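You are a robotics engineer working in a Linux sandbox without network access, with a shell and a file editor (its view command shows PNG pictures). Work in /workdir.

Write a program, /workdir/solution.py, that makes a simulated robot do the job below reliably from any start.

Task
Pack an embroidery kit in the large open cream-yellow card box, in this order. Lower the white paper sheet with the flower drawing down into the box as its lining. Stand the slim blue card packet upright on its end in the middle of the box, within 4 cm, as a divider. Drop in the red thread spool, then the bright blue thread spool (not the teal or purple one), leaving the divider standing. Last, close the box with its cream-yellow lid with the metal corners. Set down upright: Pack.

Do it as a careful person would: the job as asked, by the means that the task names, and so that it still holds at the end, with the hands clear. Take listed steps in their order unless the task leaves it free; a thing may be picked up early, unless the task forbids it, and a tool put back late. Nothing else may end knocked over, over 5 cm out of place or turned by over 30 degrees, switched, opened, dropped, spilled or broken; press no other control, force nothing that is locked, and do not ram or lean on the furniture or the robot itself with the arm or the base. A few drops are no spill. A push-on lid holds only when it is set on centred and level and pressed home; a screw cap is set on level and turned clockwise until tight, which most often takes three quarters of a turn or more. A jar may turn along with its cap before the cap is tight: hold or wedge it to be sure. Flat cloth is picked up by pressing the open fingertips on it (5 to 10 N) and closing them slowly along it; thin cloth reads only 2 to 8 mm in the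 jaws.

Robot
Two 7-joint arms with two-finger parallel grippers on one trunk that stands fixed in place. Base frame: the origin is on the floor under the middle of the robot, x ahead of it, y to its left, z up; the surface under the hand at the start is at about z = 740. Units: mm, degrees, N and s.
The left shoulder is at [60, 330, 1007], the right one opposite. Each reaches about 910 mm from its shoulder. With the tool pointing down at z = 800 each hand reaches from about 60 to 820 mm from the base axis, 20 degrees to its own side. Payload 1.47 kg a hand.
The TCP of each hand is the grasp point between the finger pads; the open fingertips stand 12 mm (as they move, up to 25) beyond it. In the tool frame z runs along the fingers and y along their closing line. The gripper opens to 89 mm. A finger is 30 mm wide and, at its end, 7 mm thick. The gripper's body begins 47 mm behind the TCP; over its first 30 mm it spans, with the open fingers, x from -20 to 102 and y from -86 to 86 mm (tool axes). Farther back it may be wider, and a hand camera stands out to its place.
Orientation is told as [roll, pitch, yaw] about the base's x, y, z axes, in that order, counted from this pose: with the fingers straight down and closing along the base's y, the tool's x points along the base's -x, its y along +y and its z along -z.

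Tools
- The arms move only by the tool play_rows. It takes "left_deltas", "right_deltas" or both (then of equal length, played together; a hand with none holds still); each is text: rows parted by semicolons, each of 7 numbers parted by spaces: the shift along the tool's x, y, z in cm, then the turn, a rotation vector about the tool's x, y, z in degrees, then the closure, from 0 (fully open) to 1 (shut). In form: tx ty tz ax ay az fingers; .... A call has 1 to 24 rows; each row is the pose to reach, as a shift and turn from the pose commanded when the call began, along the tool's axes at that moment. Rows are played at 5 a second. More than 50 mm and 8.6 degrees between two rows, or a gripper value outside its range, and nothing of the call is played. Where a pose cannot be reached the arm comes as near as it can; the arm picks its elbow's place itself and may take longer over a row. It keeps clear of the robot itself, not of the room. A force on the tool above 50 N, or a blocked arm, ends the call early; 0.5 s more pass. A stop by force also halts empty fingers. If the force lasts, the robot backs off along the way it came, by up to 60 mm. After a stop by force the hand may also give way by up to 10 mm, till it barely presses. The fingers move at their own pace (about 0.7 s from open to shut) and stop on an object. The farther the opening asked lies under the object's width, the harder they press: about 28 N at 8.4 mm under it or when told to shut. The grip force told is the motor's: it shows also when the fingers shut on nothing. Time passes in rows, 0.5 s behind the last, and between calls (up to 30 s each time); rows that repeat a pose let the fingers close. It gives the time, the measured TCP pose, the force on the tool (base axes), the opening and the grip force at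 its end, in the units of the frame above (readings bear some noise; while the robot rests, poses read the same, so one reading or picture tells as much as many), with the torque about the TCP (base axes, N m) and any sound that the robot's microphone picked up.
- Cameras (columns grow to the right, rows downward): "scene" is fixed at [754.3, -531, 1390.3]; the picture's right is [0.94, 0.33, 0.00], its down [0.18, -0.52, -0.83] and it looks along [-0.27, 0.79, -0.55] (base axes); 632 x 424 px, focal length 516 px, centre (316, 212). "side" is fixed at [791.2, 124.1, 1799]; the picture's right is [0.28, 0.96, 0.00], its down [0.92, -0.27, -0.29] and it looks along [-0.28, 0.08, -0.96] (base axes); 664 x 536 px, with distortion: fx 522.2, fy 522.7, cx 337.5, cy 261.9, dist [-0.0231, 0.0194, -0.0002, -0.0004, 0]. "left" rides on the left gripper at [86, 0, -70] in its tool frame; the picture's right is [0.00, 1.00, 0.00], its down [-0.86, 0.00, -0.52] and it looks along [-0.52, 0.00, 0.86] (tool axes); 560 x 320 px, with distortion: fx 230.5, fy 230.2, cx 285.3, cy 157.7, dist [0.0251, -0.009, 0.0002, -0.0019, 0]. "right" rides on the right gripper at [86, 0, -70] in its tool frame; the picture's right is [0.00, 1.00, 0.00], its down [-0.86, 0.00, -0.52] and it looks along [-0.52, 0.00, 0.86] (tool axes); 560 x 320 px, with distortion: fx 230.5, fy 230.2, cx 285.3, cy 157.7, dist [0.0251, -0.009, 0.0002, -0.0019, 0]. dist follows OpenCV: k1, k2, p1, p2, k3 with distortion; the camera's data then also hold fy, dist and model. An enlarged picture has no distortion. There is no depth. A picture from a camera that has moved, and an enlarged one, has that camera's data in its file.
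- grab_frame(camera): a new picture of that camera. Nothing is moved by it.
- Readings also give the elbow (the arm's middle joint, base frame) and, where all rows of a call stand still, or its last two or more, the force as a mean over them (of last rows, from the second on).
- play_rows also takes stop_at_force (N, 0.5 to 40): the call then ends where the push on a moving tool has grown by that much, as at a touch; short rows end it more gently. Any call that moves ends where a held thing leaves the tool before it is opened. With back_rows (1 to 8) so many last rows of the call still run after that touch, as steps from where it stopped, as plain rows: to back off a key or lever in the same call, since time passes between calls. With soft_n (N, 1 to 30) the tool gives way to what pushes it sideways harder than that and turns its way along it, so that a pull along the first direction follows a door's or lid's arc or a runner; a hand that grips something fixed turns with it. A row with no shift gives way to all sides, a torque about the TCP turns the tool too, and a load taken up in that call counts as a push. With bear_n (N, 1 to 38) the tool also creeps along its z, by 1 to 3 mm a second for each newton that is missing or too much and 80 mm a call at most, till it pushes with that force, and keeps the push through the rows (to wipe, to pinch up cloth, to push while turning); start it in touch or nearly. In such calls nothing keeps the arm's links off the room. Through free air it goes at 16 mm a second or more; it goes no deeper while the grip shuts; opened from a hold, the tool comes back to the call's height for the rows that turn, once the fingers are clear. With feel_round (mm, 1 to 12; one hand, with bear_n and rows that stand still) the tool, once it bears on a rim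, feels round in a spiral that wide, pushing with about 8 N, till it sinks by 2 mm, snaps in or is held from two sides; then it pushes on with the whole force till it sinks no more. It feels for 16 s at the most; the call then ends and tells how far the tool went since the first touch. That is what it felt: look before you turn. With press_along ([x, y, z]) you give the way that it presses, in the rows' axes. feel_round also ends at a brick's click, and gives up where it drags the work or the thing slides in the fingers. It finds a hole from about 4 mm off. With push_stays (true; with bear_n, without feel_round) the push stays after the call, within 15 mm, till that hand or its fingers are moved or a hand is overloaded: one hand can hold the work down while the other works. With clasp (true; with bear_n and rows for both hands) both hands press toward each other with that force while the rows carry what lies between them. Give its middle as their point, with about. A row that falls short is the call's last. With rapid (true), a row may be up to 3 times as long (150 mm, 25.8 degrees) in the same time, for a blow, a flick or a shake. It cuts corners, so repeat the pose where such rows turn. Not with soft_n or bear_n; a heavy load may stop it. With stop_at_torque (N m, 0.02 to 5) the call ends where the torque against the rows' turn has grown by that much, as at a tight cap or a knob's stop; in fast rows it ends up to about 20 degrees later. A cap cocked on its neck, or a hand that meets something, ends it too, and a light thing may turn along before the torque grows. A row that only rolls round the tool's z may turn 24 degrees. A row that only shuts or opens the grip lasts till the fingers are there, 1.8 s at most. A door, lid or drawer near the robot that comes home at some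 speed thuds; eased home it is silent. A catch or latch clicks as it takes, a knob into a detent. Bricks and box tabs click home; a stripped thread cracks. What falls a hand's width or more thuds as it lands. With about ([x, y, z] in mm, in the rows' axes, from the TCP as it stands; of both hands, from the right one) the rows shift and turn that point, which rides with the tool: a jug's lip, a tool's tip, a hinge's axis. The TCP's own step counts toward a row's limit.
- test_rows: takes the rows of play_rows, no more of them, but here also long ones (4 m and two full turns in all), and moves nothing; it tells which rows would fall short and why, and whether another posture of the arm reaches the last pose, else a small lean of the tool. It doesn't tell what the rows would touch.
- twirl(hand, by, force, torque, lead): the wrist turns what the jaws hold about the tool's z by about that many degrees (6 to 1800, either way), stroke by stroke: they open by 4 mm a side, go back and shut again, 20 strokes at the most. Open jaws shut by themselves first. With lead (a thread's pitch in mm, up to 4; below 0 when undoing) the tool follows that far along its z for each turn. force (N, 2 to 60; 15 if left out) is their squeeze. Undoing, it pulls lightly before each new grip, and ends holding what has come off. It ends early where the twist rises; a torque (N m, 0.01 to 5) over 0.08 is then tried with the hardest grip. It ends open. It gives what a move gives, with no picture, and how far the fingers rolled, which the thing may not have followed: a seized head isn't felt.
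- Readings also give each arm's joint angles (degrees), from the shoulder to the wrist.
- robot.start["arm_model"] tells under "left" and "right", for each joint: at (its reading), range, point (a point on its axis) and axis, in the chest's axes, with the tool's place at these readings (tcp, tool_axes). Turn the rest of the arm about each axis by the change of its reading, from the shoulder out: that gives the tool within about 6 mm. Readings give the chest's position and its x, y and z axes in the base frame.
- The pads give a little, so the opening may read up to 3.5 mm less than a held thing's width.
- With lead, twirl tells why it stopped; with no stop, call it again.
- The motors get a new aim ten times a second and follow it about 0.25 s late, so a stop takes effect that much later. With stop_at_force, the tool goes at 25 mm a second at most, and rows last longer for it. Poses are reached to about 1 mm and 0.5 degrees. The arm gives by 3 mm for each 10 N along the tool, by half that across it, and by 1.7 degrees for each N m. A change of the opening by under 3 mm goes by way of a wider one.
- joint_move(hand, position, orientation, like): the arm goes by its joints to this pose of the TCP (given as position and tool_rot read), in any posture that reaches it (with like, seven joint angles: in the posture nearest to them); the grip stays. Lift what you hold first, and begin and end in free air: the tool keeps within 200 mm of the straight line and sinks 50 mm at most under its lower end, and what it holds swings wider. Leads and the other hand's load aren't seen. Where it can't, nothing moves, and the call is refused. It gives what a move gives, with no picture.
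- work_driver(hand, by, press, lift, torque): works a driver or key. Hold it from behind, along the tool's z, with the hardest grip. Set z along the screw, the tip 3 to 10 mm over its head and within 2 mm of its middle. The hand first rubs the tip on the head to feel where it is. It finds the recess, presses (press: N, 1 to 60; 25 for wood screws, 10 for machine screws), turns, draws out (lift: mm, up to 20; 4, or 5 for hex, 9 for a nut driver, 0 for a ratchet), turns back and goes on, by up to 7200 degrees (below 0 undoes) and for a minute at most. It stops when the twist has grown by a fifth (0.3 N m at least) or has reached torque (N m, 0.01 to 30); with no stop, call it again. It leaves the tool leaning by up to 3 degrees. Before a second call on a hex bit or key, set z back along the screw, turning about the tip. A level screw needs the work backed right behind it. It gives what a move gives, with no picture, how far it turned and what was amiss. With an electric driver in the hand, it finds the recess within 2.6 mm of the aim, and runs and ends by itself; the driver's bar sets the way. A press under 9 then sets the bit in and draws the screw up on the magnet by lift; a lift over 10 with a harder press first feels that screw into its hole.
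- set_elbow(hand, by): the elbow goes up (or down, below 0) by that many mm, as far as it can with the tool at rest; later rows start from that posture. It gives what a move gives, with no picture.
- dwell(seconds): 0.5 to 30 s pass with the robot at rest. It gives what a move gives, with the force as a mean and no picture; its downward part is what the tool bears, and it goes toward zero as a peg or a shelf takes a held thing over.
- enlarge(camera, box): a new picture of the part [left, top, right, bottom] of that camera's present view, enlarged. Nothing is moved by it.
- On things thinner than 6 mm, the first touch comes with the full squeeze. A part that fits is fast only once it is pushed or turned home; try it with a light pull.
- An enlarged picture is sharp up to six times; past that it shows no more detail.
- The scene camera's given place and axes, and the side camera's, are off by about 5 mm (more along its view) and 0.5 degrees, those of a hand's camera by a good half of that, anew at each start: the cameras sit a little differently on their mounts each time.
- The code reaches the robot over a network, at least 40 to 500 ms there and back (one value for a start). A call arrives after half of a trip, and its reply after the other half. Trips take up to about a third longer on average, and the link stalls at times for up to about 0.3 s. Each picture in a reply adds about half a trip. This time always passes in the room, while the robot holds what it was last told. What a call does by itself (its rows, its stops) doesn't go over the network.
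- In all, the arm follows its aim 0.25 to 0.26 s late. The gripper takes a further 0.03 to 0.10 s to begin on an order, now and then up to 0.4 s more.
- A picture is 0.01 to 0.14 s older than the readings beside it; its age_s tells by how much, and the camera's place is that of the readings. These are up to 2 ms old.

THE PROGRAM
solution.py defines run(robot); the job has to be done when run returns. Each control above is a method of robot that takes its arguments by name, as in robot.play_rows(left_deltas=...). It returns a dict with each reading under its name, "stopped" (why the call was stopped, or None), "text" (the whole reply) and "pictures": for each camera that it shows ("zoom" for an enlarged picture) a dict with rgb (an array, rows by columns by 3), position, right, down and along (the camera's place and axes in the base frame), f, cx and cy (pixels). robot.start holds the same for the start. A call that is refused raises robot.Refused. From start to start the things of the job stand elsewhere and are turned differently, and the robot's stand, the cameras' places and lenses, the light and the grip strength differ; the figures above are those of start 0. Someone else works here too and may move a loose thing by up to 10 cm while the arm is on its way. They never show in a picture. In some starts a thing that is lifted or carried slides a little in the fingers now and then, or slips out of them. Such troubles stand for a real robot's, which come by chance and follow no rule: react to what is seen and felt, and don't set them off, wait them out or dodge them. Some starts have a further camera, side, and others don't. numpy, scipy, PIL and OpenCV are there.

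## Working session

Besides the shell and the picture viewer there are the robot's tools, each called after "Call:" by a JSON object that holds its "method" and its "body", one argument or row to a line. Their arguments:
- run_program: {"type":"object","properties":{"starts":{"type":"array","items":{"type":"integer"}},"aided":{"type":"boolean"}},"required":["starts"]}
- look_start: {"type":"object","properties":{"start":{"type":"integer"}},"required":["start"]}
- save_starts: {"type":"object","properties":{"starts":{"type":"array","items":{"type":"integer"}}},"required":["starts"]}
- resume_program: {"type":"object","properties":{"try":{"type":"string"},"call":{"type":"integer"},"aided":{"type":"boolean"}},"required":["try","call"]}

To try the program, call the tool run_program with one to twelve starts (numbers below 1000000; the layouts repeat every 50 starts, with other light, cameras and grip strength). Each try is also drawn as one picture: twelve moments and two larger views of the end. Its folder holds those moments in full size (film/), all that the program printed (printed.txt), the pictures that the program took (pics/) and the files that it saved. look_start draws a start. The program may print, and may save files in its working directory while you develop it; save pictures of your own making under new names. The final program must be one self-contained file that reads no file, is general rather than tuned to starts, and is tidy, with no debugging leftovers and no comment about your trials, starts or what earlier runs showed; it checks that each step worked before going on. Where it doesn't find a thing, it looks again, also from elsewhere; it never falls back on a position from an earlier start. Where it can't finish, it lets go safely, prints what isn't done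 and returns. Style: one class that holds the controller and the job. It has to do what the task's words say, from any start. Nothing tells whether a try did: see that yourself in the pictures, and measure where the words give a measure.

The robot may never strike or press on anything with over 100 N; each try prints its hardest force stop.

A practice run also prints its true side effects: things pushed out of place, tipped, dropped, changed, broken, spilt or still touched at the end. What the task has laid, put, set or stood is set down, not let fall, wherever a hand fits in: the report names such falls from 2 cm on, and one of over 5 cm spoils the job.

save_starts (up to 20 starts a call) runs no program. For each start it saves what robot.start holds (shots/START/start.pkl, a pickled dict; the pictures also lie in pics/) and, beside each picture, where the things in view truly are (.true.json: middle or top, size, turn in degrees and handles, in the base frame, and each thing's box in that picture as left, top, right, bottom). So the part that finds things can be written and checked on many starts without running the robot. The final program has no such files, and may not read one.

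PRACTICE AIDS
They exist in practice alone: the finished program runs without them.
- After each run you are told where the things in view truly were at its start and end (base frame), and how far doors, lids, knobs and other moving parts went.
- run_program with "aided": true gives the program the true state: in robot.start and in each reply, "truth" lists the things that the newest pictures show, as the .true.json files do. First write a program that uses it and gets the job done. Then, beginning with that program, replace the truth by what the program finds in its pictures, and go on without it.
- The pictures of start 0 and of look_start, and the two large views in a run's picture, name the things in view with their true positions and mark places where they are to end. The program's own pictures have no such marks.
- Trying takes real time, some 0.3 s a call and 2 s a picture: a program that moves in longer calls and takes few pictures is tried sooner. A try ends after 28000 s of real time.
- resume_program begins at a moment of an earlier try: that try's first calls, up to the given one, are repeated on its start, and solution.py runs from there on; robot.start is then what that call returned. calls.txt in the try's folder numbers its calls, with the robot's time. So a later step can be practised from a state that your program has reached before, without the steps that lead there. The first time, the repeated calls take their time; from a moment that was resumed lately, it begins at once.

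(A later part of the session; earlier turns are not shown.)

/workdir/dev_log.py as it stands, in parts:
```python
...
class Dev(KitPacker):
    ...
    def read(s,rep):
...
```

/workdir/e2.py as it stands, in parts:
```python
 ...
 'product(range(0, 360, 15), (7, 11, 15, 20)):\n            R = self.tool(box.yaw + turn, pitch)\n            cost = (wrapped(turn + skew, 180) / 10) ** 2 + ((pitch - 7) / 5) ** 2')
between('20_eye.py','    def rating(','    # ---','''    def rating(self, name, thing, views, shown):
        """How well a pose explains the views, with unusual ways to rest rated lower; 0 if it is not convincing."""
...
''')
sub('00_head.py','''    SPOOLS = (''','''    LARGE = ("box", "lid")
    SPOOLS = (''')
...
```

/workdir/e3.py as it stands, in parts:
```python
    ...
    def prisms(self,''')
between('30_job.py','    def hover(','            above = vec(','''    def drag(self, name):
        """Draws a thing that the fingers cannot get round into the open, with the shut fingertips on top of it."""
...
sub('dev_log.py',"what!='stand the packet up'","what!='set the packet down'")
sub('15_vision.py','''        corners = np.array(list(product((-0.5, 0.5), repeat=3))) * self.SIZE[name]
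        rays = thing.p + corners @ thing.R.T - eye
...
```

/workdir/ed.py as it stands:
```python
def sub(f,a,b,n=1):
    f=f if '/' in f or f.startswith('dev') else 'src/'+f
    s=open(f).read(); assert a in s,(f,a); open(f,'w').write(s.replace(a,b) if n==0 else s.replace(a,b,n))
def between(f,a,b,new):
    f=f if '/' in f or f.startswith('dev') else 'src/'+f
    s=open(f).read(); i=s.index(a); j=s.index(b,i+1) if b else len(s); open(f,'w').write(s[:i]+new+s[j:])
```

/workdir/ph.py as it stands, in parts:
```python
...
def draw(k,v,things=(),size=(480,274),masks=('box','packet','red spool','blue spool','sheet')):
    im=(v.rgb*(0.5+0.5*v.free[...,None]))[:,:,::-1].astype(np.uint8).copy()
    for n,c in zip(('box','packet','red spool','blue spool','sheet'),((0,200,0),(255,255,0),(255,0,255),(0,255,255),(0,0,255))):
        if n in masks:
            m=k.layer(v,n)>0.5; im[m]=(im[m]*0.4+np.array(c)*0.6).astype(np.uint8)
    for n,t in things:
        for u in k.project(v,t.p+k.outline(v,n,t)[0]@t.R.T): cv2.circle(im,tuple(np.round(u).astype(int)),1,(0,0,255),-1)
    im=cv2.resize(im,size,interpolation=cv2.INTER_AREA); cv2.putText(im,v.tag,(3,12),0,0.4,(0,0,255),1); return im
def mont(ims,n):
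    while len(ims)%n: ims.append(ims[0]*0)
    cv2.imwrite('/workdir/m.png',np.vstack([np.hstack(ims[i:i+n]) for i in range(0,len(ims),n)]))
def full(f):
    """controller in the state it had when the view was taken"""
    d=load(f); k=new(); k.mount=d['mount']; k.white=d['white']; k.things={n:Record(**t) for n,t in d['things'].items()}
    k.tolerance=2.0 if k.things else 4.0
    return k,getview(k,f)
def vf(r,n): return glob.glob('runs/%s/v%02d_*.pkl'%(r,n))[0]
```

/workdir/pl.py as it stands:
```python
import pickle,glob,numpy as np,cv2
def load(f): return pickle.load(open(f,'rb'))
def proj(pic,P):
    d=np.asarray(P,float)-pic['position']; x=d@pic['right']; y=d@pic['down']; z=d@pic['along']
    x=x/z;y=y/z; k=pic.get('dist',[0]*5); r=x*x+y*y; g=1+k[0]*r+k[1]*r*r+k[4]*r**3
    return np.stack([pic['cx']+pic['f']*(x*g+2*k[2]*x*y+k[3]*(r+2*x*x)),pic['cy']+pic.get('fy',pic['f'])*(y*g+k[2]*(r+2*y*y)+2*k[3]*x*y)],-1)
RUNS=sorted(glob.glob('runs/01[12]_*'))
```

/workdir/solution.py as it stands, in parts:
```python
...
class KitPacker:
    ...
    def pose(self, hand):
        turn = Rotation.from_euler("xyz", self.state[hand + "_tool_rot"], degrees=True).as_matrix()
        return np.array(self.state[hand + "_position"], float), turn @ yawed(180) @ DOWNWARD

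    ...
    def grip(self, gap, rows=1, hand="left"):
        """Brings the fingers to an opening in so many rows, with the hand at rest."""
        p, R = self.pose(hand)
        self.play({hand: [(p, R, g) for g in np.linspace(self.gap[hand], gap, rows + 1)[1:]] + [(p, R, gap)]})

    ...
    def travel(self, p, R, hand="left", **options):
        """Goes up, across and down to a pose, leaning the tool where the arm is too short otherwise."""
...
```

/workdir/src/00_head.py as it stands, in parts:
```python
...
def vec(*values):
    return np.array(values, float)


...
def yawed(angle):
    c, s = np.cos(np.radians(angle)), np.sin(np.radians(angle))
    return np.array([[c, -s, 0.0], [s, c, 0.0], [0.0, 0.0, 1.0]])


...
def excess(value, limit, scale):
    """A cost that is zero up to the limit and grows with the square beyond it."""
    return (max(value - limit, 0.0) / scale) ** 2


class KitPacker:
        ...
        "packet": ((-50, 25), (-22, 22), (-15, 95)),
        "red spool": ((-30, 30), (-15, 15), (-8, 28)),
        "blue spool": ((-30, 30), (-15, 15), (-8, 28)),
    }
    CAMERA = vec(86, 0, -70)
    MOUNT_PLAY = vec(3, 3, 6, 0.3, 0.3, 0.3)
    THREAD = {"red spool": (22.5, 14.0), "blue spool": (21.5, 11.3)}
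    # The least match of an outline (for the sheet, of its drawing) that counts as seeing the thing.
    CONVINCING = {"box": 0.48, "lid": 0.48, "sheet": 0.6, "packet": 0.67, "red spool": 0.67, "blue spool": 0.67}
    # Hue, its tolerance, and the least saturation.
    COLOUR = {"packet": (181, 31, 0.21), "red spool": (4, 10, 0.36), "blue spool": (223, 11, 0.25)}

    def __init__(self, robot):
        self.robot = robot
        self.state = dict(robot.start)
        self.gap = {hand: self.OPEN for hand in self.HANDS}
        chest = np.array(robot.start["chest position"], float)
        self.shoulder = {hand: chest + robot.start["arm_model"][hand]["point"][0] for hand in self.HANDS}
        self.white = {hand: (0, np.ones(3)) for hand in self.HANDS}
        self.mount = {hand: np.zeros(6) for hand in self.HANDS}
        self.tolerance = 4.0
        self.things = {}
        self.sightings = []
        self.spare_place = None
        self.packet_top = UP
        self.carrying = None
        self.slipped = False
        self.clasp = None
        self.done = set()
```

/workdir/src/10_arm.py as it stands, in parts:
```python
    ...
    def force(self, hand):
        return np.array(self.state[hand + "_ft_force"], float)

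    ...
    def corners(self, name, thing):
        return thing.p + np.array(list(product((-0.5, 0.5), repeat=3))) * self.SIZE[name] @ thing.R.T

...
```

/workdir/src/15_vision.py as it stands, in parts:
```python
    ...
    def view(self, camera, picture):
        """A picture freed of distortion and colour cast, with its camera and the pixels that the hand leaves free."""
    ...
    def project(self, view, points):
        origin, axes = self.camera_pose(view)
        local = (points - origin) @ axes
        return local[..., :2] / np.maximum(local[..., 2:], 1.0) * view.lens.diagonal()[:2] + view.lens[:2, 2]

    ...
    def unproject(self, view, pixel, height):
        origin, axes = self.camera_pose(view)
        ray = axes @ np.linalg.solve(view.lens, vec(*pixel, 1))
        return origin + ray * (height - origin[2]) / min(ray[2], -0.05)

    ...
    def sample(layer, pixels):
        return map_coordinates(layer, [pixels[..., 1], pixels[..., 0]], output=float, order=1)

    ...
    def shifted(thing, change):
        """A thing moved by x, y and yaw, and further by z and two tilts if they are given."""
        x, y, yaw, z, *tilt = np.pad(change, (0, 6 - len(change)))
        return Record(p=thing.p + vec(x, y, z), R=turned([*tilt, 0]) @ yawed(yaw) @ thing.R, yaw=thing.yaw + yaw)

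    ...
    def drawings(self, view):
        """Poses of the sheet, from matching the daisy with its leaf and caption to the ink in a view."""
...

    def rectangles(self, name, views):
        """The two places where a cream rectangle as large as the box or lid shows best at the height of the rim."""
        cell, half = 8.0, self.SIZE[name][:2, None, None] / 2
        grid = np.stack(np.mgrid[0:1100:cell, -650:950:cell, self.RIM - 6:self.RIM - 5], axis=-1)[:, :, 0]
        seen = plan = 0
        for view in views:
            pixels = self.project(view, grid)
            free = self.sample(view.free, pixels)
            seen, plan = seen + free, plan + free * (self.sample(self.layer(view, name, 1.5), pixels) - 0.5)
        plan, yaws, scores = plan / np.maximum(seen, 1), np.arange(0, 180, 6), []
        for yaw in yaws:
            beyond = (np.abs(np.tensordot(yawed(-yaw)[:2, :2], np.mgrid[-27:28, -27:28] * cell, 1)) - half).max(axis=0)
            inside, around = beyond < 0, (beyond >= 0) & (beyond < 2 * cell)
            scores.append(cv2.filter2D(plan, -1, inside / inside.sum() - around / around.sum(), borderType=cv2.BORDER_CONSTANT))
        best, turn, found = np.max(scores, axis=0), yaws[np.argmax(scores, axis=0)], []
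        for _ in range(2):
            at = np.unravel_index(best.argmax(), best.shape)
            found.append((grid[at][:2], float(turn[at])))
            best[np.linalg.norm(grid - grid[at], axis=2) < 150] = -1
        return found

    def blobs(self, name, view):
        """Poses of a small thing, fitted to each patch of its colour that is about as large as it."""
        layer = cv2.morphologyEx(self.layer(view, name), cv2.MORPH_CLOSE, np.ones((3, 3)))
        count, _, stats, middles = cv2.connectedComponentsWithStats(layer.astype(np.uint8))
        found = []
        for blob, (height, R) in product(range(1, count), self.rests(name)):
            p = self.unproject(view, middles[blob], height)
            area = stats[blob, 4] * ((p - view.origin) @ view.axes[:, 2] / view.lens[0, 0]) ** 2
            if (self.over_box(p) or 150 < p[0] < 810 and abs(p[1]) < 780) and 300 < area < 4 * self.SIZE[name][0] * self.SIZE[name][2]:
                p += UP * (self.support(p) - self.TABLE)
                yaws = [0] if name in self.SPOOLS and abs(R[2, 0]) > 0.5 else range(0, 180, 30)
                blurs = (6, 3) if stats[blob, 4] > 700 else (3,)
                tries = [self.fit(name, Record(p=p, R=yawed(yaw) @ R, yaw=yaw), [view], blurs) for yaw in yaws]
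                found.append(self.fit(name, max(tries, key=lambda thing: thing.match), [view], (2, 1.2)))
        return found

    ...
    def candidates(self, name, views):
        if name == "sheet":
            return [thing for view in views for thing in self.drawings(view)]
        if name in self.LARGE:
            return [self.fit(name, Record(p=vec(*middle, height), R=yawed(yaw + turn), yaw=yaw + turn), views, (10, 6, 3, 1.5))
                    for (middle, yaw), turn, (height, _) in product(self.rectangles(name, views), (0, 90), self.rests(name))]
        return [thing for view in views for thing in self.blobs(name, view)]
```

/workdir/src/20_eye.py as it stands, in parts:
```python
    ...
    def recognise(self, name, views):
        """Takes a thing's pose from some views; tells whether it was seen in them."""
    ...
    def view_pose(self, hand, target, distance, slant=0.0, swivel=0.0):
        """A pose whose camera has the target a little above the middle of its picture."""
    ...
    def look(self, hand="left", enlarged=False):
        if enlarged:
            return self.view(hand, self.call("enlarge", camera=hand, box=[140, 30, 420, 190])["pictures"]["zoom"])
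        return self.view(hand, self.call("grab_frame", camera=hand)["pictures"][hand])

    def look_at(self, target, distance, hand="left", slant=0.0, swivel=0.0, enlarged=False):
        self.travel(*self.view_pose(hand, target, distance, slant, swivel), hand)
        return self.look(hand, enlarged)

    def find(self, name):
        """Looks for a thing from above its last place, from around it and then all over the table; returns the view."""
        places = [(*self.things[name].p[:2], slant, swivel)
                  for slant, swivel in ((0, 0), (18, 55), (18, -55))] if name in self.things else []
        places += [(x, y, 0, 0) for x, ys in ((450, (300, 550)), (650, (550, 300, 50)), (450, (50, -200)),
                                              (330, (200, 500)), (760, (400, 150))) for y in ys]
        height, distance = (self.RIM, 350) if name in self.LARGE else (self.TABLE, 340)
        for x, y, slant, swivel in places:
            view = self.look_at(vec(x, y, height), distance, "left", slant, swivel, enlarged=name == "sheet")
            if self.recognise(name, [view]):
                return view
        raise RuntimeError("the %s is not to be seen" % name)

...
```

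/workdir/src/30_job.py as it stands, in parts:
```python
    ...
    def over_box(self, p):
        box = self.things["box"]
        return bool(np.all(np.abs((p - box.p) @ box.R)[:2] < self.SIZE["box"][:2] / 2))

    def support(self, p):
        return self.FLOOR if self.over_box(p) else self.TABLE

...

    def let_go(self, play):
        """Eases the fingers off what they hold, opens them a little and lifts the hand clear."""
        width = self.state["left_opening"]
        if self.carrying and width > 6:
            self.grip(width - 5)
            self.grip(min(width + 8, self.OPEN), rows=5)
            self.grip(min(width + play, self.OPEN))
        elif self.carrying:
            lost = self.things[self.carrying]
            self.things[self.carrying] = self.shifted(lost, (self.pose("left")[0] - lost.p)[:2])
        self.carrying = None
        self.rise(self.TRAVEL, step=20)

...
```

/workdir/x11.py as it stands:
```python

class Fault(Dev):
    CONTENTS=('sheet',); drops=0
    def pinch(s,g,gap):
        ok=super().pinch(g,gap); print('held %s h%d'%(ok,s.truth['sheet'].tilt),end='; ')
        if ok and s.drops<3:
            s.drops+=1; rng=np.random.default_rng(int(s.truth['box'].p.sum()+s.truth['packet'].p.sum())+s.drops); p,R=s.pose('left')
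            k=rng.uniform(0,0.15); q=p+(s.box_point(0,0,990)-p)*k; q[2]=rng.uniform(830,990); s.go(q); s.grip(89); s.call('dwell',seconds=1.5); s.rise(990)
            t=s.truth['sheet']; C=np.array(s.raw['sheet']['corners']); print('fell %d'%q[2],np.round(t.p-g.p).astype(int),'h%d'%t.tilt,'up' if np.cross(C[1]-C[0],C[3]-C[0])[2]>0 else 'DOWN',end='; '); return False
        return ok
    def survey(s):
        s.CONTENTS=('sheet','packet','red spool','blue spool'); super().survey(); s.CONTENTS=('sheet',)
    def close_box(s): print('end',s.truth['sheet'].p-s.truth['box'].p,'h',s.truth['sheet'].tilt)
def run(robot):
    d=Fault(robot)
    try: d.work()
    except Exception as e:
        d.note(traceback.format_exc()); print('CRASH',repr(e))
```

Call:
{"method": "run_program", "body": {
  "starts": [24,30,3,8,13,21],
  "aided": true
}}

```text
start 24: the program ran to its end; ended at 173 s after 89 calls; force stops 0; side effects: none; picture: runs/040_start24/film.png
truly, at the start (base frame, mm): pattern sheet middle [430.0, 250.0, 740.0]; cream storage box middle [690.0, 170.0, 802.0], turned 0.0 degrees; bead pack middle [519.0, 483.0, 795.0], turned -117.0 degrees; cream storage box top [690.0, 170.0, 744.0], turned 0.0 degrees; thread spool middle [400.0, 400.0, 755.0], turned -105.0 degrees; thread spool middle [400.0, 480.0, 755.0], turned -105.0 degrees; cream storage box lid middle [380.0, -50.0, 835.0], turned 0.0 degrees; archive box lid middle [380.0, -50.0, 806.0], turned 0.0 degrees; archive box middle [380.0, -50.0, 778.0], turned 0.0 degrees
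truly, at the end (base frame, mm): pattern sheet middle [371.0, 226.0, 743.0]; cream storage box middle [690.0, 170.0, 802.0], turned 0.0 degrees; bead pack middle [519.0, 483.0, 795.0], turned -117.0 degrees; cream storage box top [690.0, 170.0, 744.0], turned 0.0 degrees; thread spool middle [400.0, 400.0, 755.0], turned -105.0 degrees; thread spool middle [400.0, 480.0, 755.0], turned -105.0 degrees; cream storage box lid middle [380.0, -50.0, 835.0], turned 0.0 degrees; teal iron dial middle [946.0, 52.0, 830.0], turned to 0.0 degrees (shut 0.0, open 270.0); thread spool middle [920.0, 250.0, 768.0], turned -90.0 degrees; teal iron middle [946.0, 52.0, 824.0], turned 82.0 degrees; bobbin middle [875.0, 305.0, 746.0], turned -90.0 degrees; bobbin middle [865.0, 350.0, 746.0], turned -90.0 degrees; thread spool middle [940.0, 305.0, 768.0], turned -90.0 degrees; teal iron rest middle [945.0, 50.0, 746.0], turned -90.0 degrees; thread spool middle [925.0, 360.0, 768.0], turned -90.0 degrees; thread spool middle [995.0, 280.0, 768.0], turned -90.0 degrees
truly, parts that move: teal iron dial turns from 0 (shut) to 270 (open) degrees: 0 at the start, 0 to 0 on the way, 0 at the end
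held True h73; fell 922 [-58 -23 -13] h12 up; Stopped: the sheet is not to be seen. Not done: sheet, lid.

start 30: the program ran to its end; ended at 163 s after 87 calls; force stops 0; side effects: none; picture: runs/040_start30/film.png
truly, at the start (base frame, mm): pattern sheet middle [430.0, 200.0, 740.0]; cream storage box middle [690.0, 120.0, 802.0], turned 0.0 degrees; bead pack middle [545.0, 195.0, 795.0], turned 89.0 degrees; cream storage box top [690.0, 120.0, 744.0], turned 0.0 degrees; thread spool middle [400.0, 350.0, 755.0], turned -105.0 degrees; thread spool middle [400.0, 430.0, 755.0], turned -105.0 degrees; cream storage box lid middle [380.0, -100.0, 835.0], turned 0.0 degrees; archive box lid middle [380.0, -100.0, 806.0], turned 0.0 degrees; archive box middle [380.0, -100.0, 778.0], turned 0.0 degrees
truly, at the end (base frame, mm): pattern sheet middle [449.0, 390.0, 760.0]; cream storage box middle [690.0, 120.0, 802.0], turned 0.0 degrees; bead pack middle [545.0, 195.0, 795.0], turned 89.0 degrees; cream storage box top [690.0, 120.0, 744.0], turned 0.0 degrees; thread spool middle [407.0, 335.0, 755.0], turned 114.0 degrees; thread spool middle [396.0, 439.0, 755.0], turned -66.0 degrees; cream storage box lid middle [380.0, -100.0, 835.0], turned 0.0 degrees; thread spool middle [920.0, 200.0, 768.0], turned -90.0 degrees; bobbin middle [875.0, 255.0, 746.0], turned -90.0 degrees; bobbin middle [865.0, 300.0, 746.0], turned -90.0 degrees; teal iron dial middle [946.0, 2.0, 830.0], turned to 0.0 degrees (shut 0.0, open 270.0); thread spool middle [940.0, 255.0, 768.0], turned -90.0 degrees; thread spool middle [925.0, 310.0, 768.0], turned -90.0 degrees; teal iron middle [946.0, 2.0, 824.0], turned 82.0 degrees; embroidery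 hoop middle [773.0, 402.0, 744.0], turned 40.0 degrees; thread spool middle [995.0, 230.0, 768.0], turned -90.0 degrees
truly, parts that move: teal iron dial turns from 0 (shut) to 270 (open) degrees: 0 at the start, 0 to 0 on the way, 0 at the end
held True h72; fell 847 [ 22 187  12] h16 up; Stopped: the sheet is not to be seen. Not done: sheet, lid.

start 3: the program ran to its end; ended at 218 s after 126 calls; force stops 0; side effects: none; picture: runs/040_start3/film.png
truly, at the start (base frame, mm): pattern sheet middle [430.0, 300.0, 740.0]; cream storage box middle [694.0, 172.0, 802.0], turned -6.0 degrees; bead pack middle [317.0, 538.0, 795.0], turned 60.0 degrees; cream storage box top [694.0, 172.0, 744.0], turned -6.0 degrees; thread spool middle [400.0, 450.0, 755.0], turned -105.0 degrees; thread spool middle [400.0, 530.0, 755.0], turned -105.0 degrees; cream storage box lid middle [380.0, 0.0, 835.0], turned 0.0 degrees; archive box lid middle [380.0, 0.0, 806.0], turned 0.0 degrees; archive box middle [380.0, 0.0, 778.0], turned 0.0 degrees
truly, at the end (base frame, mm): pattern sheet middle [524.0, 301.0, 754.0]; cream storage box middle [695.0, 171.0, 802.0], turned -6.0 degrees; bead pack middle [317.0, 538.0, 795.0], turned 60.0 degrees; cream storage box top [695.0, 171.0, 744.0], turned -6.0 degrees; thread spool middle [400.0, 450.0, 755.0], turned -105.0 degrees; thread spool middle [400.0, 530.0, 755.0], turned -105.0 degrees; cream storage box lid middle [380.0, 0.0, 835.0], turned 0.0 degrees; teal iron dial middle [946.0, 102.0, 830.0], turned to 0.0 degrees (shut 0.0, open 270.0); teal iron middle [946.0, 102.0, 824.0], turned 82.0 degrees; thread spool middle [920.0, 300.0, 768.0], turned -90.0 degrees; teal iron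 rest middle [945.0, 100.0, 746.0], turned -90.0 degrees; bobbin middle [875.0, 355.0, 746.0], turned -90.0 degrees; thread spool middle [940.0, 355.0, 768.0], turned -90.0 degrees; bobbin middle [865.0, 400.0, 746.0], turned -90.0 degrees; thread spool middle [925.0, 410.0, 768.0], turned -90.0 degrees; thread spool middle [995.0, 330.0, 768.0], turned -90.0 degrees
truly, parts that move: teal iron dial turns from 0 (shut) to 270 (open) degrees: 0 at the start, 0 to 0 on the way, 0 at the end
held True h71; fell 839 [  5 -47 -13] h6 up; held True h77; fell 843 [-20 -22 -13] h18 up; held True h99; fell 943 [116  74 -13] h50 up; Stopped: the sheet is not to be seen. Not done: sheet, lid.

start 8: the program ran to its end; ended at 320 s after 158 calls; force stops 0; side effects: none; picture: runs/040_start8/film.png
truly, at the start (base frame, mm): pattern sheet middle [380.0, 300.0, 740.0]; cream storage box middle [636.0, 159.0, 802.0], turned 177.0 degrees; bead pack middle [586.0, 497.0, 795.0], turned -71.0 degrees; cream storage box top [636.0, 159.0, 744.0], turned 177.0 degrees; thread spool middle [350.0, 450.0, 755.0], turned -105.0 degrees; thread spool middle [350.0, 530.0, 755.0], turned -105.0 degrees; cream storage box lid middle [330.0, 0.0, 835.0], turned 0.0 degrees; archive box lid middle [330.0, 0.0, 806.0], turned 0.0 degrees; lint roller middle [510.0, 710.0, 766.0], turned -85.0 degrees; archive box middle [330.0, 0.0, 778.0], turned 0.0 degrees; sponge middle [600.0, 660.0, 756.0]
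truly, at the end (base frame, mm): pattern sheet middle [625.0, 179.0, 760.0]; cream storage box middle [636.0, 159.0, 802.0], turned 177.0 degrees; bead pack middle [586.0, 497.0, 795.0], turned -71.0 degrees; cream storage box top [636.0, 159.0, 744.0], turned 177.0 degrees; thread spool middle [350.0, 450.0, 755.0], turned 119.0 degrees; thread spool middle [350.0, 530.0, 755.0], turned -105.0 degrees; cream storage box lid middle [330.0, 0.0, 835.0], turned 0.0 degrees; lint roller middle [510.0, 710.0, 766.0], turned -85.0 degrees; order card middle [660.0, -525.0, 740.0], turned -90.0 degrees
truly, parts that move: teal iron dial turns from 0 (shut) to 270 (open) degrees: 0 at the start, 0 to 0 on the way, 0 at the end
held True h67; fell 916 [-71 -81 -13] h53 up; held True h51; fell 962 [ -2  33 -12] h51 up; held True h51; fell 955 [ -3  36 -12] h51 up; held False h51; held True h51; held True h103; end [-13.5   27.25 -58.  ] h 51.0

start 13: the program ran to its end; ended at 147 s after 83 calls; force stops 0; side effects: none; picture: runs/040_start13/film.png
truly, at the start (base frame, mm): pattern sheet middle [430.0, 300.0, 740.0]; cream storage box middle [690.0, 174.0, 802.0], turned 3.0 degrees; bead pack middle [630.0, 545.0, 795.0], turned 127.0 degrees; cream storage box top [690.0, 174.0, 744.0], turned 3.0 degrees; thread spool middle [400.0, 450.0, 755.0], turned -105.0 degrees; thread spool middle [400.0, 530.0, 755.0], turned -105.0 degrees; cream storage box lid middle [380.0, 0.0, 835.0], turned 0.0 degrees; archive box lid middle [380.0, 0.0, 806.0], turned 0.0 degrees; archive box middle [380.0, 0.0, 778.0], turned 0.0 degrees
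truly, at the end (base frame, mm): pattern sheet middle [429.0, 294.0, 759.0]; cream storage box middle [690.0, 174.0, 802.0], turned 3.0 degrees; bead pack middle [630.0, 545.0, 795.0], turned 127.0 degrees; cream storage box top [690.0, 174.0, 744.0], turned 3.0 degrees; thread spool middle [400.0, 450.0, 755.0], turned -105.0 degrees; thread spool middle [400.0, 530.0, 755.0], turned -105.0 degrees; cream storage box lid middle [380.0, 0.0, 835.0], turned 0.0 degrees; teal iron dial middle [946.0, 102.0, 830.0], turned to 0.0 degrees (shut 0.0, open 270.0); teal iron middle [946.0, 102.0, 824.0], turned 82.0 degrees; thread spool middle [920.0, 300.0, 768.0], turned -90.0 degrees; teal iron rest middle [945.0, 100.0, 746.0], turned -90.0 degrees; bobbin middle [875.0, 355.0, 746.0], turned -90.0 degrees; thread spool middle [940.0, 355.0, 768.0], turned -90.0 degrees; bobbin middle [865.0, 400.0, 746.0], turned -90.0 degrees; thread spool middle [925.0, 410.0, 768.0], turned -90.0 degrees; thread spool middle [995.0, 330.0, 768.0], turned -90.0 degrees
truly, parts that move: teal iron dial turns from 0 (shut) to 270 (open) degrees: 0 at the start, 0 to 0 on the way, 0 at the end
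held False h53; Stopped: the sheet is not to be seen. Not done: sheet, lid.

start 21: the program ran to its end; ended at 164 s after 94 calls; force stops 0; side effects: none; picture: runs/040_start21/film.png
truly, at the start (base frame, mm): pattern sheet middle [380.0, 250.0, 740.0]; cream storage box middle [625.0, 132.0, 802.0], turned -169.0 degrees; bead pack middle [401.0, 616.0, 795.0], turned 103.0 degrees; cream storage box top [625.0, 132.0, 744.0], turned -169.0 degrees; thread spool middle [350.0, 400.0, 755.0], turned -105.0 degrees; thread spool middle [350.0, 480.0, 755.0], turned -105.0 degrees; cream storage box lid middle [330.0, -50.0, 835.0], turned 0.0 degrees; archive box lid middle [330.0, -50.0, 806.0], turned 0.0 degrees; archive box middle [330.0, -50.0, 778.0], turned 0.0 degrees; lint roller middle [510.0, 660.0, 766.0], turned -85.0 degrees; sponge middle [600.0, 610.0, 756.0]
truly, at the end (base frame, mm): pattern sheet middle [368.0, 225.0, 747.0]; cream storage box middle [625.0, 132.0, 802.0], turned -169.0 degrees; bead pack middle [401.0, 616.0, 795.0], turned 103.0 degrees; cream storage box top [625.0, 132.0, 744.0], turned -169.0 degrees; thread spool middle [350.0, 400.0, 755.0], turned -105.0 degrees; thread spool middle [350.0, 480.0, 755.0], turned -105.0 degrees; cream storage box lid middle [330.0, -50.0, 835.0], turned 0.0 degrees; teal iron dial middle [896.0, 52.0, 830.0], turned to 0.0 degrees (shut 0.0, open 270.0); thread spool middle [870.0, 250.0, 768.0], turned -90.0 degrees; teal iron middle [896.0, 52.0, 824.0], turned 82.0 degrees; bobbin middle [825.0, 305.0, 746.0], turned -90.0 degrees; thread spool middle [890.0, 305.0, 768.0], turned -90.0 degrees; bobbin middle [815.0, 350.0, 746.0], turned -90.0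 degrees; teal iron rest middle [895.0, 50.0, 746.0], turned -90.0 degrees; thread spool middle [875.0, 360.0, 768.0], turned -90.0 degrees; thread spool middle [945.0, 280.0, 768.0], turned -90.0 degrees
truly, parts that move: teal iron dial turns from 0 (shut) to 270 (open) degrees: 0 at the start, 0 to 0 on the way, 0 at the end
held True h77; fell 872 [ -9 -24 -12] h23 up; Stopped: the sheet is not to be seen. Not done: sheet, lid.
```

```bash
cd /workdir; for s in 24 30 13 21 8 3; do echo $s $(grep -m3 -n "MISS sheet" runs/040_start$s/log.txt | sed 's/.*MISS sheet//' | tr -d '\n'); done; grep "TRUE sheet\|stop\|pinch" runs/040_start13/log.txt | cut -c1-120 | sed 's/  */ /g' | head -12;  grep "TRUE sheet\|pinch" runs/040_start8/log.txt | cut -c1-120 | sed 's/  */ /g' | head -12; cat > q14.py <<'E'
from ph import *
import re
ims=[]
for s in (24,30,13,21,8,3):
    L=open('runs/040_start%d/log.txt'%s).read()
    m=[int(x) for x in re.findall(r'MISS sheet \[(\d+)\]',L)]
    ns=[n for n in (m or range(8,12)) if load(vf('040_start%d'%s,n))['pic']['f']>300][:1] or [9]
    k,v=full(vf('040_start%d'%s,ns[0])); ims.append(draw(k,v,[],masks=())); print(s,ns,[(t.p[:2],round(t.match,2)) for t in k.drawings(v)])
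mont(ims,3)
E
python q14.py
```

```text
24 [7] [8] [9]
30 [7] [8] [9]
13 [6] [7] [8]
21 [9] [10] [11]
8
3 [13] [14] [15]
 0.0 #0 TRUE sheet [430. 299.8 740. ] 4.09 tilt 1.0
 33.4 #12 plan pinch the sheet [430.3 300.7 753. ] head 4 lean 0 gap 89.0 cost 0.0 room 28.32 cpu 0.0
 50.5 #20 stop stopped in row 5 (left hand): the force on the tool changed by as much [428.8 300.5 753.5] [-0.3 0.4 
 51.5 #21 TRUE sheet [432. 300. 740.] 3.81 tilt 4.0
 54.6 #22 TRUE sheet [431. 297.8 741. ] 1.38 tilt 27.0
 57.4 #23 TRUE sheet [424. 289.8 741. ] 12.37 tilt 51.0
 57.4 #23 stop stopped in row 11 (left hand): the held thing left the tool; the comma [430.2 299.5 818. ] [ 0.2 -0.4 
 59.8 #24 pinch 56 False
 0.0 #0 TRUE sheet [380. 299.8 740. ] 4.09 tilt 1.0
 38.7 #16 plan pinch the sheet [375.7 300.7 753. ] head 2 lean 0 gap 89.0 cost 2.01 room 39.88 cpu 0.0
 52.5 #23 TRUE sheet [381.8 300.2 740. ] 4.11 tilt 6.0
 55.5 #24 TRUE sheet [382.5 300.2 740. ] 4.63 tilt 31.0
 58.4 #25 TRUE sheet [380. 300.2 779. ] 3.03 tilt 67.0
 60.6 #26 TRUE sheet [381.2 300.8 927. ] 3.56 tilt 68.0
 60.6 #27 pinch 56 True
 63.4 #28 TRUE sheet [385.8 297.8 856. ] 3.56 tilt 68.0
 64.8 #29 TRUE sheet [309.2 217.2 740. ] 13.04 tilt 62.0
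 67.0 #30 TRUE sheet [305.5 218.2 740. ] 4.12 tilt 53.0
 88.2 #39 TRUE sheet [305.5 224.8 740. ] 3.58 tilt 56.0
 93.2 #40 TRUE sheet [319.2 302.5 740. ] 7.7 tilt 56.0
24 [8] [(array([369.1, 288.2]), np.float64(0.27)), (array([379.1, 285.4]), np.float64(0.24)), (array([376. , 135.4]), np.float64(0.23))]
30 [8] [(array([517. , 382.6]), np.float64(0.19)), (array([522.9, 370.6]), np.float64(0.18)), (array([516.7, 381.9]), np.float64(0.19))]
13 [7] [(array([434. , 296.7]), np.float64(0.52)), (array([434.2, 296.8]), np.float64(0.52)), (array([457.1, 320. ]), np.float64(0.53))]
21 [10] [(array([421.9, 269.3]), np.float64(0.24)), (array([422.6, 270.1]), np.float64(0.24)), (array([427.6, 218.3]), np.float64(0.19))]
8 [10] [(array([318.7, 285.6]), np.float64(0.74)), (array([320. , 286.3]), np.float64(0.74)), (array([318.7, 285.6]), np.float64(0.74))]
3 [14] [(array([463.6, 265.9]), np.float64(0.29)), (array([484. , 355.4]), np.float64(0.24)), (array([449.6, 359.5]), np.float64(0.32))]
```

View /workdir/m.png

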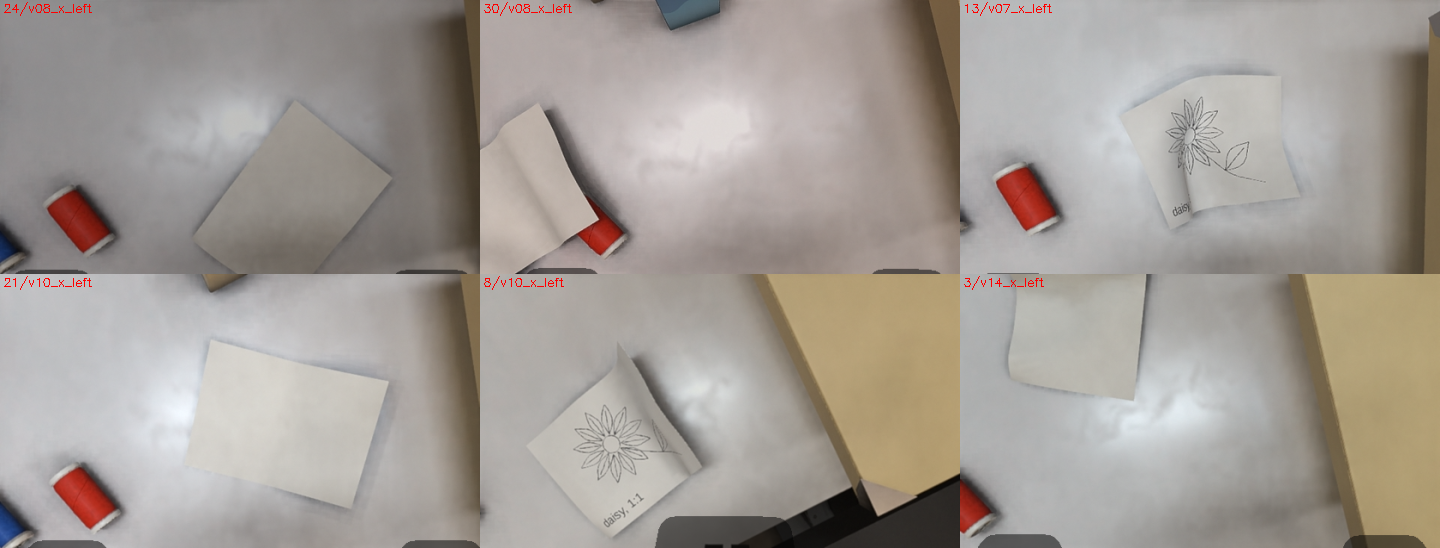

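```bash
cd /workdir; cat > q15.py <<'E'
import glob,re,numpy as np
rows=[]
for f in sorted(glob.glob('runs/*/log.txt')):
    r,s=map(int,re.search(r'runs/(\d+)_start(\d+)',f).groups()); T=open(f).read()
    if 'plan pinch' not in T or r<25: continue
    S=T[T.index('plan pinch'):]
    m=re.search(r'pinch (\d+) (\w+)',S)
    if not m: continue
    A=S[:m.start()]; plan=re.findall(r'plan pinch the sheet \[([^\]]*)\] head (-?\d+).*?cost ([\d.]+)',A)[-1]
    st=re.findall(r'stop stopped in row \d+ \(left hand\): the force[^\[]*\[([^\]]*)\]',A)
    tr=[(np.array(a.split(),float),float(y),float(h)) for a,y,h in re.findall(r'TRUE sheet \[([^\]]*)\] (\S+) tilt (\S+)',A)]
    t0=re.findall(r'TRUE sheet \[([^\]]*)\] (\S+) tilt',T[:T.index('plan pinch')+A.rfind('plan pinch')+1])[-1]; p0=np.array(t0[0].split(),float); y0=float(t0[1])
    tp=np.array(st[-1].split(),float) if st else np.zeros(3); c,sn=np.cos(np.radians(y0)),np.sin(np.radians(y0)); d=(tp-p0)[:2]; d=np.array([d[0]*c+d[1]*sn,-d[0]*sn+d[1]*c])
    end=S.find('lined'); lost='left the tool' in S[:end if end>0 else None][:4000]
    rows.append('%d/%d%s dx%d dy%d sk%d %s'%(r,s,' LOST' if lost else '',d[0],d[1],(float(plan[1])-y0+90)%180-90,'>'.join('%d'%t[2] for t in tr[-4:])))
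print(len(rows)); print('; '.join(rows))
E
python q15.py
```

```text
83
25/10 dx-1 dy-1 sk-1 6>32>82>82; 25/11 dx1 dy-2 sk-1 31>74>74; 25/12 dx0 dy0 sk0 33>82>82; 25/13 dx-1 dy2 sk-1 4>31>73>73; 25/15 dx0 dy2 sk0 33>76>76; 25/16 dx0 dy-4 sk-1 31>75>75; 25/17 dx0 dy1 sk0 30>69>69; 25/18 dx-2 dy2 sk0 5>31>72>72; 25/3 dx-1 dy0 sk0 32>82>81; 25/4 dx-1 dy0 sk5 7>32>75>75; 25/6 dx-3 dy0 sk0 5>30>71>71; 25/8 dx-2 dy0 sk0 4>33>78>78; 26/1 dx0 dy2 sk5 31>77>78; 26/18 dx0 dy0 sk0 31>69>68; 27/1 dx0 dy2 sk5 6>32>80>80; 27/17 dx0 dy-1 sk0 6>31>73>73; 27/18 dx0 dy0 sk0 5>31>73>73; 27/7 dx1 dy0 sk0 31>70>71; 29/1 dx0 dy3 sk5 31>84>85; 29/17 dx0 dy-1 sk0 5>34>85>85; 29/18 dx0 dy0 sk0 5>31>69>69; 29/7 dx0 dy0 sk0 32>82>82; 30/18 dx-1 dy2 sk0 4>31>72>72; 30/19 dx0 dy1 sk5 33>74>73; 30/21 dx-2 dy-1 sk5 7>33>75>75; 30/22 dx-1 dy-1 sk0 5>31>74>74; 30/24 dx-1 dy0 sk-1 6>31>72>72; 30/25 dx-2 dy-2 sk4 4>31>71>72; 30/26 dx-1 dy-1 sk0 31>74>75; 30/27 dx-1 dy-1 sk0 32>82>82; 30/28 dx1 dy0 sk0 5>30>75>74; 30/29 dx-3 dy0 sk0 33>81>81; 30/31 dx-3 dy2 sk5 34>76>76; 30/32 dx-4 dy0 sk-1 7>30>80>80; 31/18 dx0 dy0 sk0 31>70>70; 31/28 dx1 dy1 sk0 31>70>71; 31/32 dx-3 dy0 sk0 32>72>72; 31/7 dx1 dy0 sk0 6>32>69>69; 32/1 LOST dx0 dy1 sk5 6>33>73>73; 32/18 dx0 dy0 sk0 4>31>71>71; 32/21 dx0 dy0 sk5 4>32>72>71; 32/28 dx0 dy0 sk0 5>32>67>67; 32/32 dx-3 dy0 sk0 4>31>70>70; 32/7 LOST dx0 dy1 sk0 31>71>70; 33/1 dx0 dy0 sk5 5>30>77>77; 33/18 dx0 dy0 sk0 31>69>70; 33/21 dx0 dy0 sk5 4>33>73>72; 33/25 dx0 dy0 sk5 31>70>61; 33/28 dx0 dy0 sk0 4>30>83>82; 33/32 dx-3 dy0 sk0 31>81>81; 33/33 dx0 dy0 sk0 31>81>81; 33/34 dx0 dy0 sk0 4>32>85>85; 33/35 dx0 dy0 sk5 33>73>73; 33/36 dx0 dy0 sk0 6>31>70>70; 33/37 dx0 dy0 sk0 5>33>83>83; 33/7 dx1 dy0 sk0 4>32>66>85; 34/132 dx-3 dy0 sk0 4>32>80>81; 34/28 dx0 dy0 sk0 4>30>83>82; 34/32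 dx-3 dy0 sk0 5>33>78>78; 34/33 dx0 dy0 sk0 5>31>71>71; 34/36 dx0 dy0 sk0 7>34>84>84; 34/37 dx0 dy0 sk0 5>30>69>69; 34/82 dx-3 dy0 sk0 32>83>83; 35/24 dx-1 dy0 sk0 5>31>71>70; 35/26 dx-1 dy-1 sk0 4>31>73>73; 35/33 dx0 dy0 sk-1 6>31>69>69; 35/34 dx0 dy2 sk0 31>73>72; 35/35 dx-2 dy1 sk4 33>70>69; 35/36 dx-2 dy-1 sk0 31>71>71; 35/37 dx0 dy0 sk-1 4>31>73>74; 35/38 dx-3 dy0 sk5 32>82>81; 36/24 LOST dx0 dy0 sk0 33>9; 36/26 dx-1 dy-1 sk0 33>82>86; 36/30 LOST dx-1 dy1 sk4 32>71>72; 36/34 dx-1 dy3 sk0 4>31>73>72; 36/37 dx0 dy0 sk-2 4>31>81>81; 36/38 dx-3 dy0 sk5 4>33>75>74; 40/13 LOST dx-1 dy0 sk0 4>27>51; 40/21 dx-2 dy0 sk4 6>31>77>77; 40/24 dx0 dy0 sk0 5>31>73>72; 40/3 dx-1 dy0 sk-1 5>31>71>71; 40/30 dx-2 dy0 sk4 32>72>72; 40/8 dx-3 dy0 sk-2 6>31>67>68
```

```bash
cd /workdir; cat > q16.py <<'E'
from ph import *
ims=[]
L=[('040_start24',8),('040_start30',8),('040_start13',7),('040_start21',10),('040_start8',10),('040_start3',14)]
for r in ('030_start19','030_start22','030_start25','030_start28','030_start31','025_start11'):
    L.append((r,[int(f.split('/v')[1][:2]) for f in sorted(glob.glob('runs/%s/v0*'%r)) if load(f)['pic']['f']>300 or 1][1]))
for r,n in L:
    k,v=full(vf(r,n))
    if r[:3]!='040': k,v=full(vf(r,1))
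    rgb=cv2.GaussianBlur(v.rgb,(0,0),1.5)/k.white['left'][1]
    y=((rgb[...,0]+rgb[...,1])/2-rgb[...,2])/rgb.mean(2).clip(20)
    im=cv2.applyColorMap(np.clip(128+y*1000,0,255).astype(np.uint8),cv2.COLORMAP_JET)
    for u in k.project(v,k.corners('sheet',v.truth['sheet'])): cv2.circle(im,tuple(np.round(u).astype(int)),3,(0,0,0),-1)
    ims.append(cv2.resize(im,(360,206)))
mont(ims,4)
E
python q16.py
```

```text
(no output)
```

View /workdir/m.png

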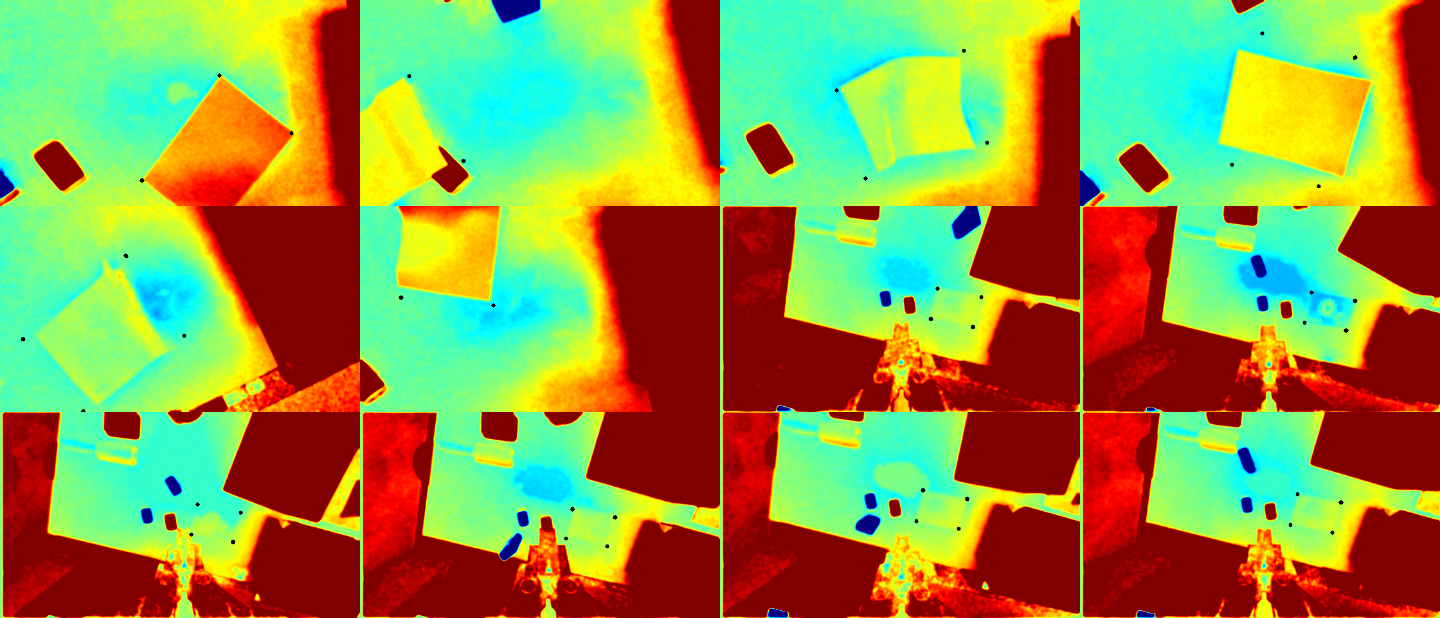

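```bash
cd /workdir; python - <<'E'
from ed import *
sub('15_vision.py','''    def rectangles(''','''    def blanks(self, view):
        """Poses of the sheet where its drawing is hidden or creased: sharp-edged patches, yellower than the table."""
        rgb = cv2.GaussianBlur(view.rgb, (0, 0), 1.5)
        yellow = (rgb[..., :2].mean(axis=2) - rgb[..., 2]) / np.maximum(rgb.mean(axis=2), 20)
        edges = (cv2.morphologyEx(yellow, cv2.MORPH_GRADIENT, np.ones((5, 5))) > 0.018) * view.free
        found = []
        for level in np.arange(-0.1, 0.2, 0.008):
            patches = cv2.morphologyEx(cv2.inRange(yellow, level, level + 0.12) * view.free, cv2.MORPH_OPEN, np.ones((9, 9)))
            for contour in cv2.findContours(patches, cv2.RETR_LIST, cv2.CHAIN_APPROX_NONE)[0]:
                if 150 < len(contour) < 1200:
                    ring = np.float32([self.unproject(view, pixel, self.TABLE)[:2] for pixel in contour[::4, 0]])
                    middle, sides, yaw = cv2.minAreaRect(ring)
                    yaw += 90 * (sides[0] > sides[1])
                    match = (cv2.contourArea(ring) / (np.prod(sides) + 1) * self.sample(edges, contour[:, 0]).mean()
                             - np.linalg.norm(sorted(sides) - self.SIZE["sheet"][:2]) / 130)
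                    found.append(Record(p=vec(*middle, self.TABLE), R=yawed(yaw), yaw=yaw, match=match, shown=1.0))
        return found

    def rectangles(''')
E
cat > q17.py <<'E'
from ph import *
from multiprocessing import Pool
def one(f):
    d=load(f)
    if d['carrying'] or 'box' not in d['things']: return None
    k,v=full(f); T=v.truth['sheet']; t0=time.time(); out=[]
    for C in (k.blanks(v),k.drawings(v)):
        C=[t for t in C if 150<t.p[0]<810 and not k.over_box(t.p)]
        near=[t for t in C if np.linalg.norm((t.p-T.p)[:2])<40]; far=[t for t in C if np.linalg.norm((t.p-T.p)[:2])>=60]
        a=max(near,key=lambda t:t.match) if near else None; b=max(far,key=lambda t:t.match) if far else None
        out+=[a.match if a else 0,np.linalg.norm((a.p-T.p)[:2]) if a else 0,b.match if b else 0,b.p[:2] if b else None]
    return f,d['pic']['f']>300,T.tilt,out,time.time()-t0
if __name__=='__main__':
    F=[f for f in sorted(glob.glob('runs/040_*/v*_left.pkl')) if int(f.split('/v')[1][:2])>5]+sorted(glob.glob('runs/030_*/v*_left.pkl'))[::3]
    R=[r for r in Pool(2).map(one,F) if r]; print(len(R),np.mean([r[4] for r in R]))
    for s in (24,30,13,21,8,3):
        print(s,' '.join('%s%s:%d/%d(%d)'%(r[0].split('/v')[1][:2],'z'*r[1],r[3][0]*100,r[3][4]*100,r[3][1]) for r in R if '040_start%d/'%s in r[0] and max(r[3][0],r[3][4])>0.35))
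    for i in (2,6):
        for r in sorted(R,key=lambda r:-r[3][i])[:5]: print('false',i,r[0][5:],round(r[3][i],2),r[3][i+1])
E
python q17.py
```

```text
188 1.3195127844810486
24 09z:64/0(2) 10z:67/0(4) 11z:54/0(3) 18z:92/0(1)
30 11z:84/0(7) 19z:35/0(4)
13 06:-99/54(24) 07z:12/51(29) 08z:-33/48(29) 09z:-84/56(26) 10z:15/54(25) 17z:0/50(0)
21 06:0/58(0) 07:0/77(0) 09:0/36(0) 10z:79/0(2) 11z:83/0(1) 20z:88/0(0)
8 06:0/74(0) 08:0/64(0) 10z:44/73(3) 11:0/68(0) 12:0/56(0) 13:0/62(0) 14:0/63(0) 15:0/61(0) 16:-123/58(34) 17:0/63(0) 18:0/62(0) 19:0/65(0) 20:0/63(0) 21:0/53(0) 23:0/62(0) 24:0/75(0) 25:0/63(0) 26:0/62(0)
3 07:-97/78(27) 08:0/82(0) 10:-93/71(33) 11:0/77(0) 13:15/41(24) 14z:36/0(18) 16z:40/0(14) 17z:36/0(0)
false 2 030_start32/v12_x_left.pkl 0.68 [651.2 674.3]
false 2 030_start32/v27_x_left.pkl 0.67 [649.7 674.4]
false 2 030_start31/v14_x_left.pkl 0.66 [647.6 681.3]
false 2 030_start32/v09_x_left.pkl 0.66 [648.8 674. ]
false 2 030_start18/v10_x_left.pkl 0.65 [645.4 681.4]
false 6 040_start8/v07_x_left.pkl 0.57 [194.5 310.2]
false 6 040_start3/v06_x_left.pkl 0.55 [271.8 285.3]
false 6 040_start8/v23_x_left.pkl 0.48 [231.3 386. ]
false 6 040_start3/v09_x_left.pkl 0.47 [321.4 188.9]
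false 6 030_start27/v06_x_left.pkl 0.46 [364.6 214.1]
```

```bash
cd /workdir; python - <<'E'
from ed import *
sub('15_vision.py','''                             - np.linalg.norm(sorted(sides) - self.SIZE["sheet"][:2]) / 130)''','''                             - np.linalg.norm(sorted(sides) - self.SIZE["sheet"][:2]) / 170
                             - excess(np.linalg.norm(middle - self.things["sheet"].p[:2]), 200, 350))''')
sub('15_vision.py','''            return [thing for view in views for thing in self.drawings(view)]
''','''            found = [thing for view in views for thing in self.drawings(view) if self.in_range(thing.p)]
            if name in self.things and all(thing.match < self.CONVINCING[name] for thing in found):
                found = [thing for view in views for thing in self.blanks(view) if self.in_range(thing.p)]
            return found
''')
sub('15_vision.py','if (self.over_box(p) or 150 < p[0] < 810 and abs(p[1]) < 780) and','if self.in_range(p) and')
sub('30_job.py','''    def support(self, p):''','''    def in_range(self, p):
        return self.over_box(p) or 150 < p[0] < 810 and abs(p[1]) < 780

    def support(self, p):''')
sub('00_head.py','"sheet": 0.6,','"sheet": 0.5,')
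between('20_eye.py','    def look_at(','    def find(','''    def look_at(self, target, distance, hand="left", slant=0.0, swivel=0.0):
        self.travel(*self.view_pose(hand, target, distance, slant, swivel), hand)
        return self.look(hand)

''')
sub('20_eye.py','''"left", slant, swivel, enlarged=name == "sheet")
            if self.recognise(name, [view]):''','''"left", slant, swivel)
            if self.recognise(name, [view, self.look(enlarged=True)] if name == "sheet" else [view]):''')
sub('30_job.py','''            self.carrying = None
        self.grip(self.OPEN)
''','''            self.carrying = None
        if self.slipped:
            self.expect_below("sheet")
        self.grip(self.OPEN)
''')
sub('30_job.py','''            lost = self.things[self.carrying]
            self.things[self.carrying] = self.shifted(lost, (self.pose("left")[0] - lost.p)[:2])
''','''            self.expect_below(self.carrying)
''')
sub('30_job.py','''    def let_go(self, play):''','''    def expect_below(self, name):
        """Notes that a thing has fallen from the hand, so that the search for it begins there."""
        self.things[name] = self.shifted(self.things[name], (self.pose("left")[0] - self.things[name].p)[:2])

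    def let_go(self, play):''')
sub('x11.py','a','a') if 0 else None
E
sed -i 's/if ok and s.drops<3/if ok and s.drops<1/; s/s.go(q); s.grip(89);/s.go(q); s.grip(89); s.slipped=True;/' x11.py
cat src/*.py dev_log.py x11.py > solution.py; python -c "import solution"
```

```text
(no output)
```

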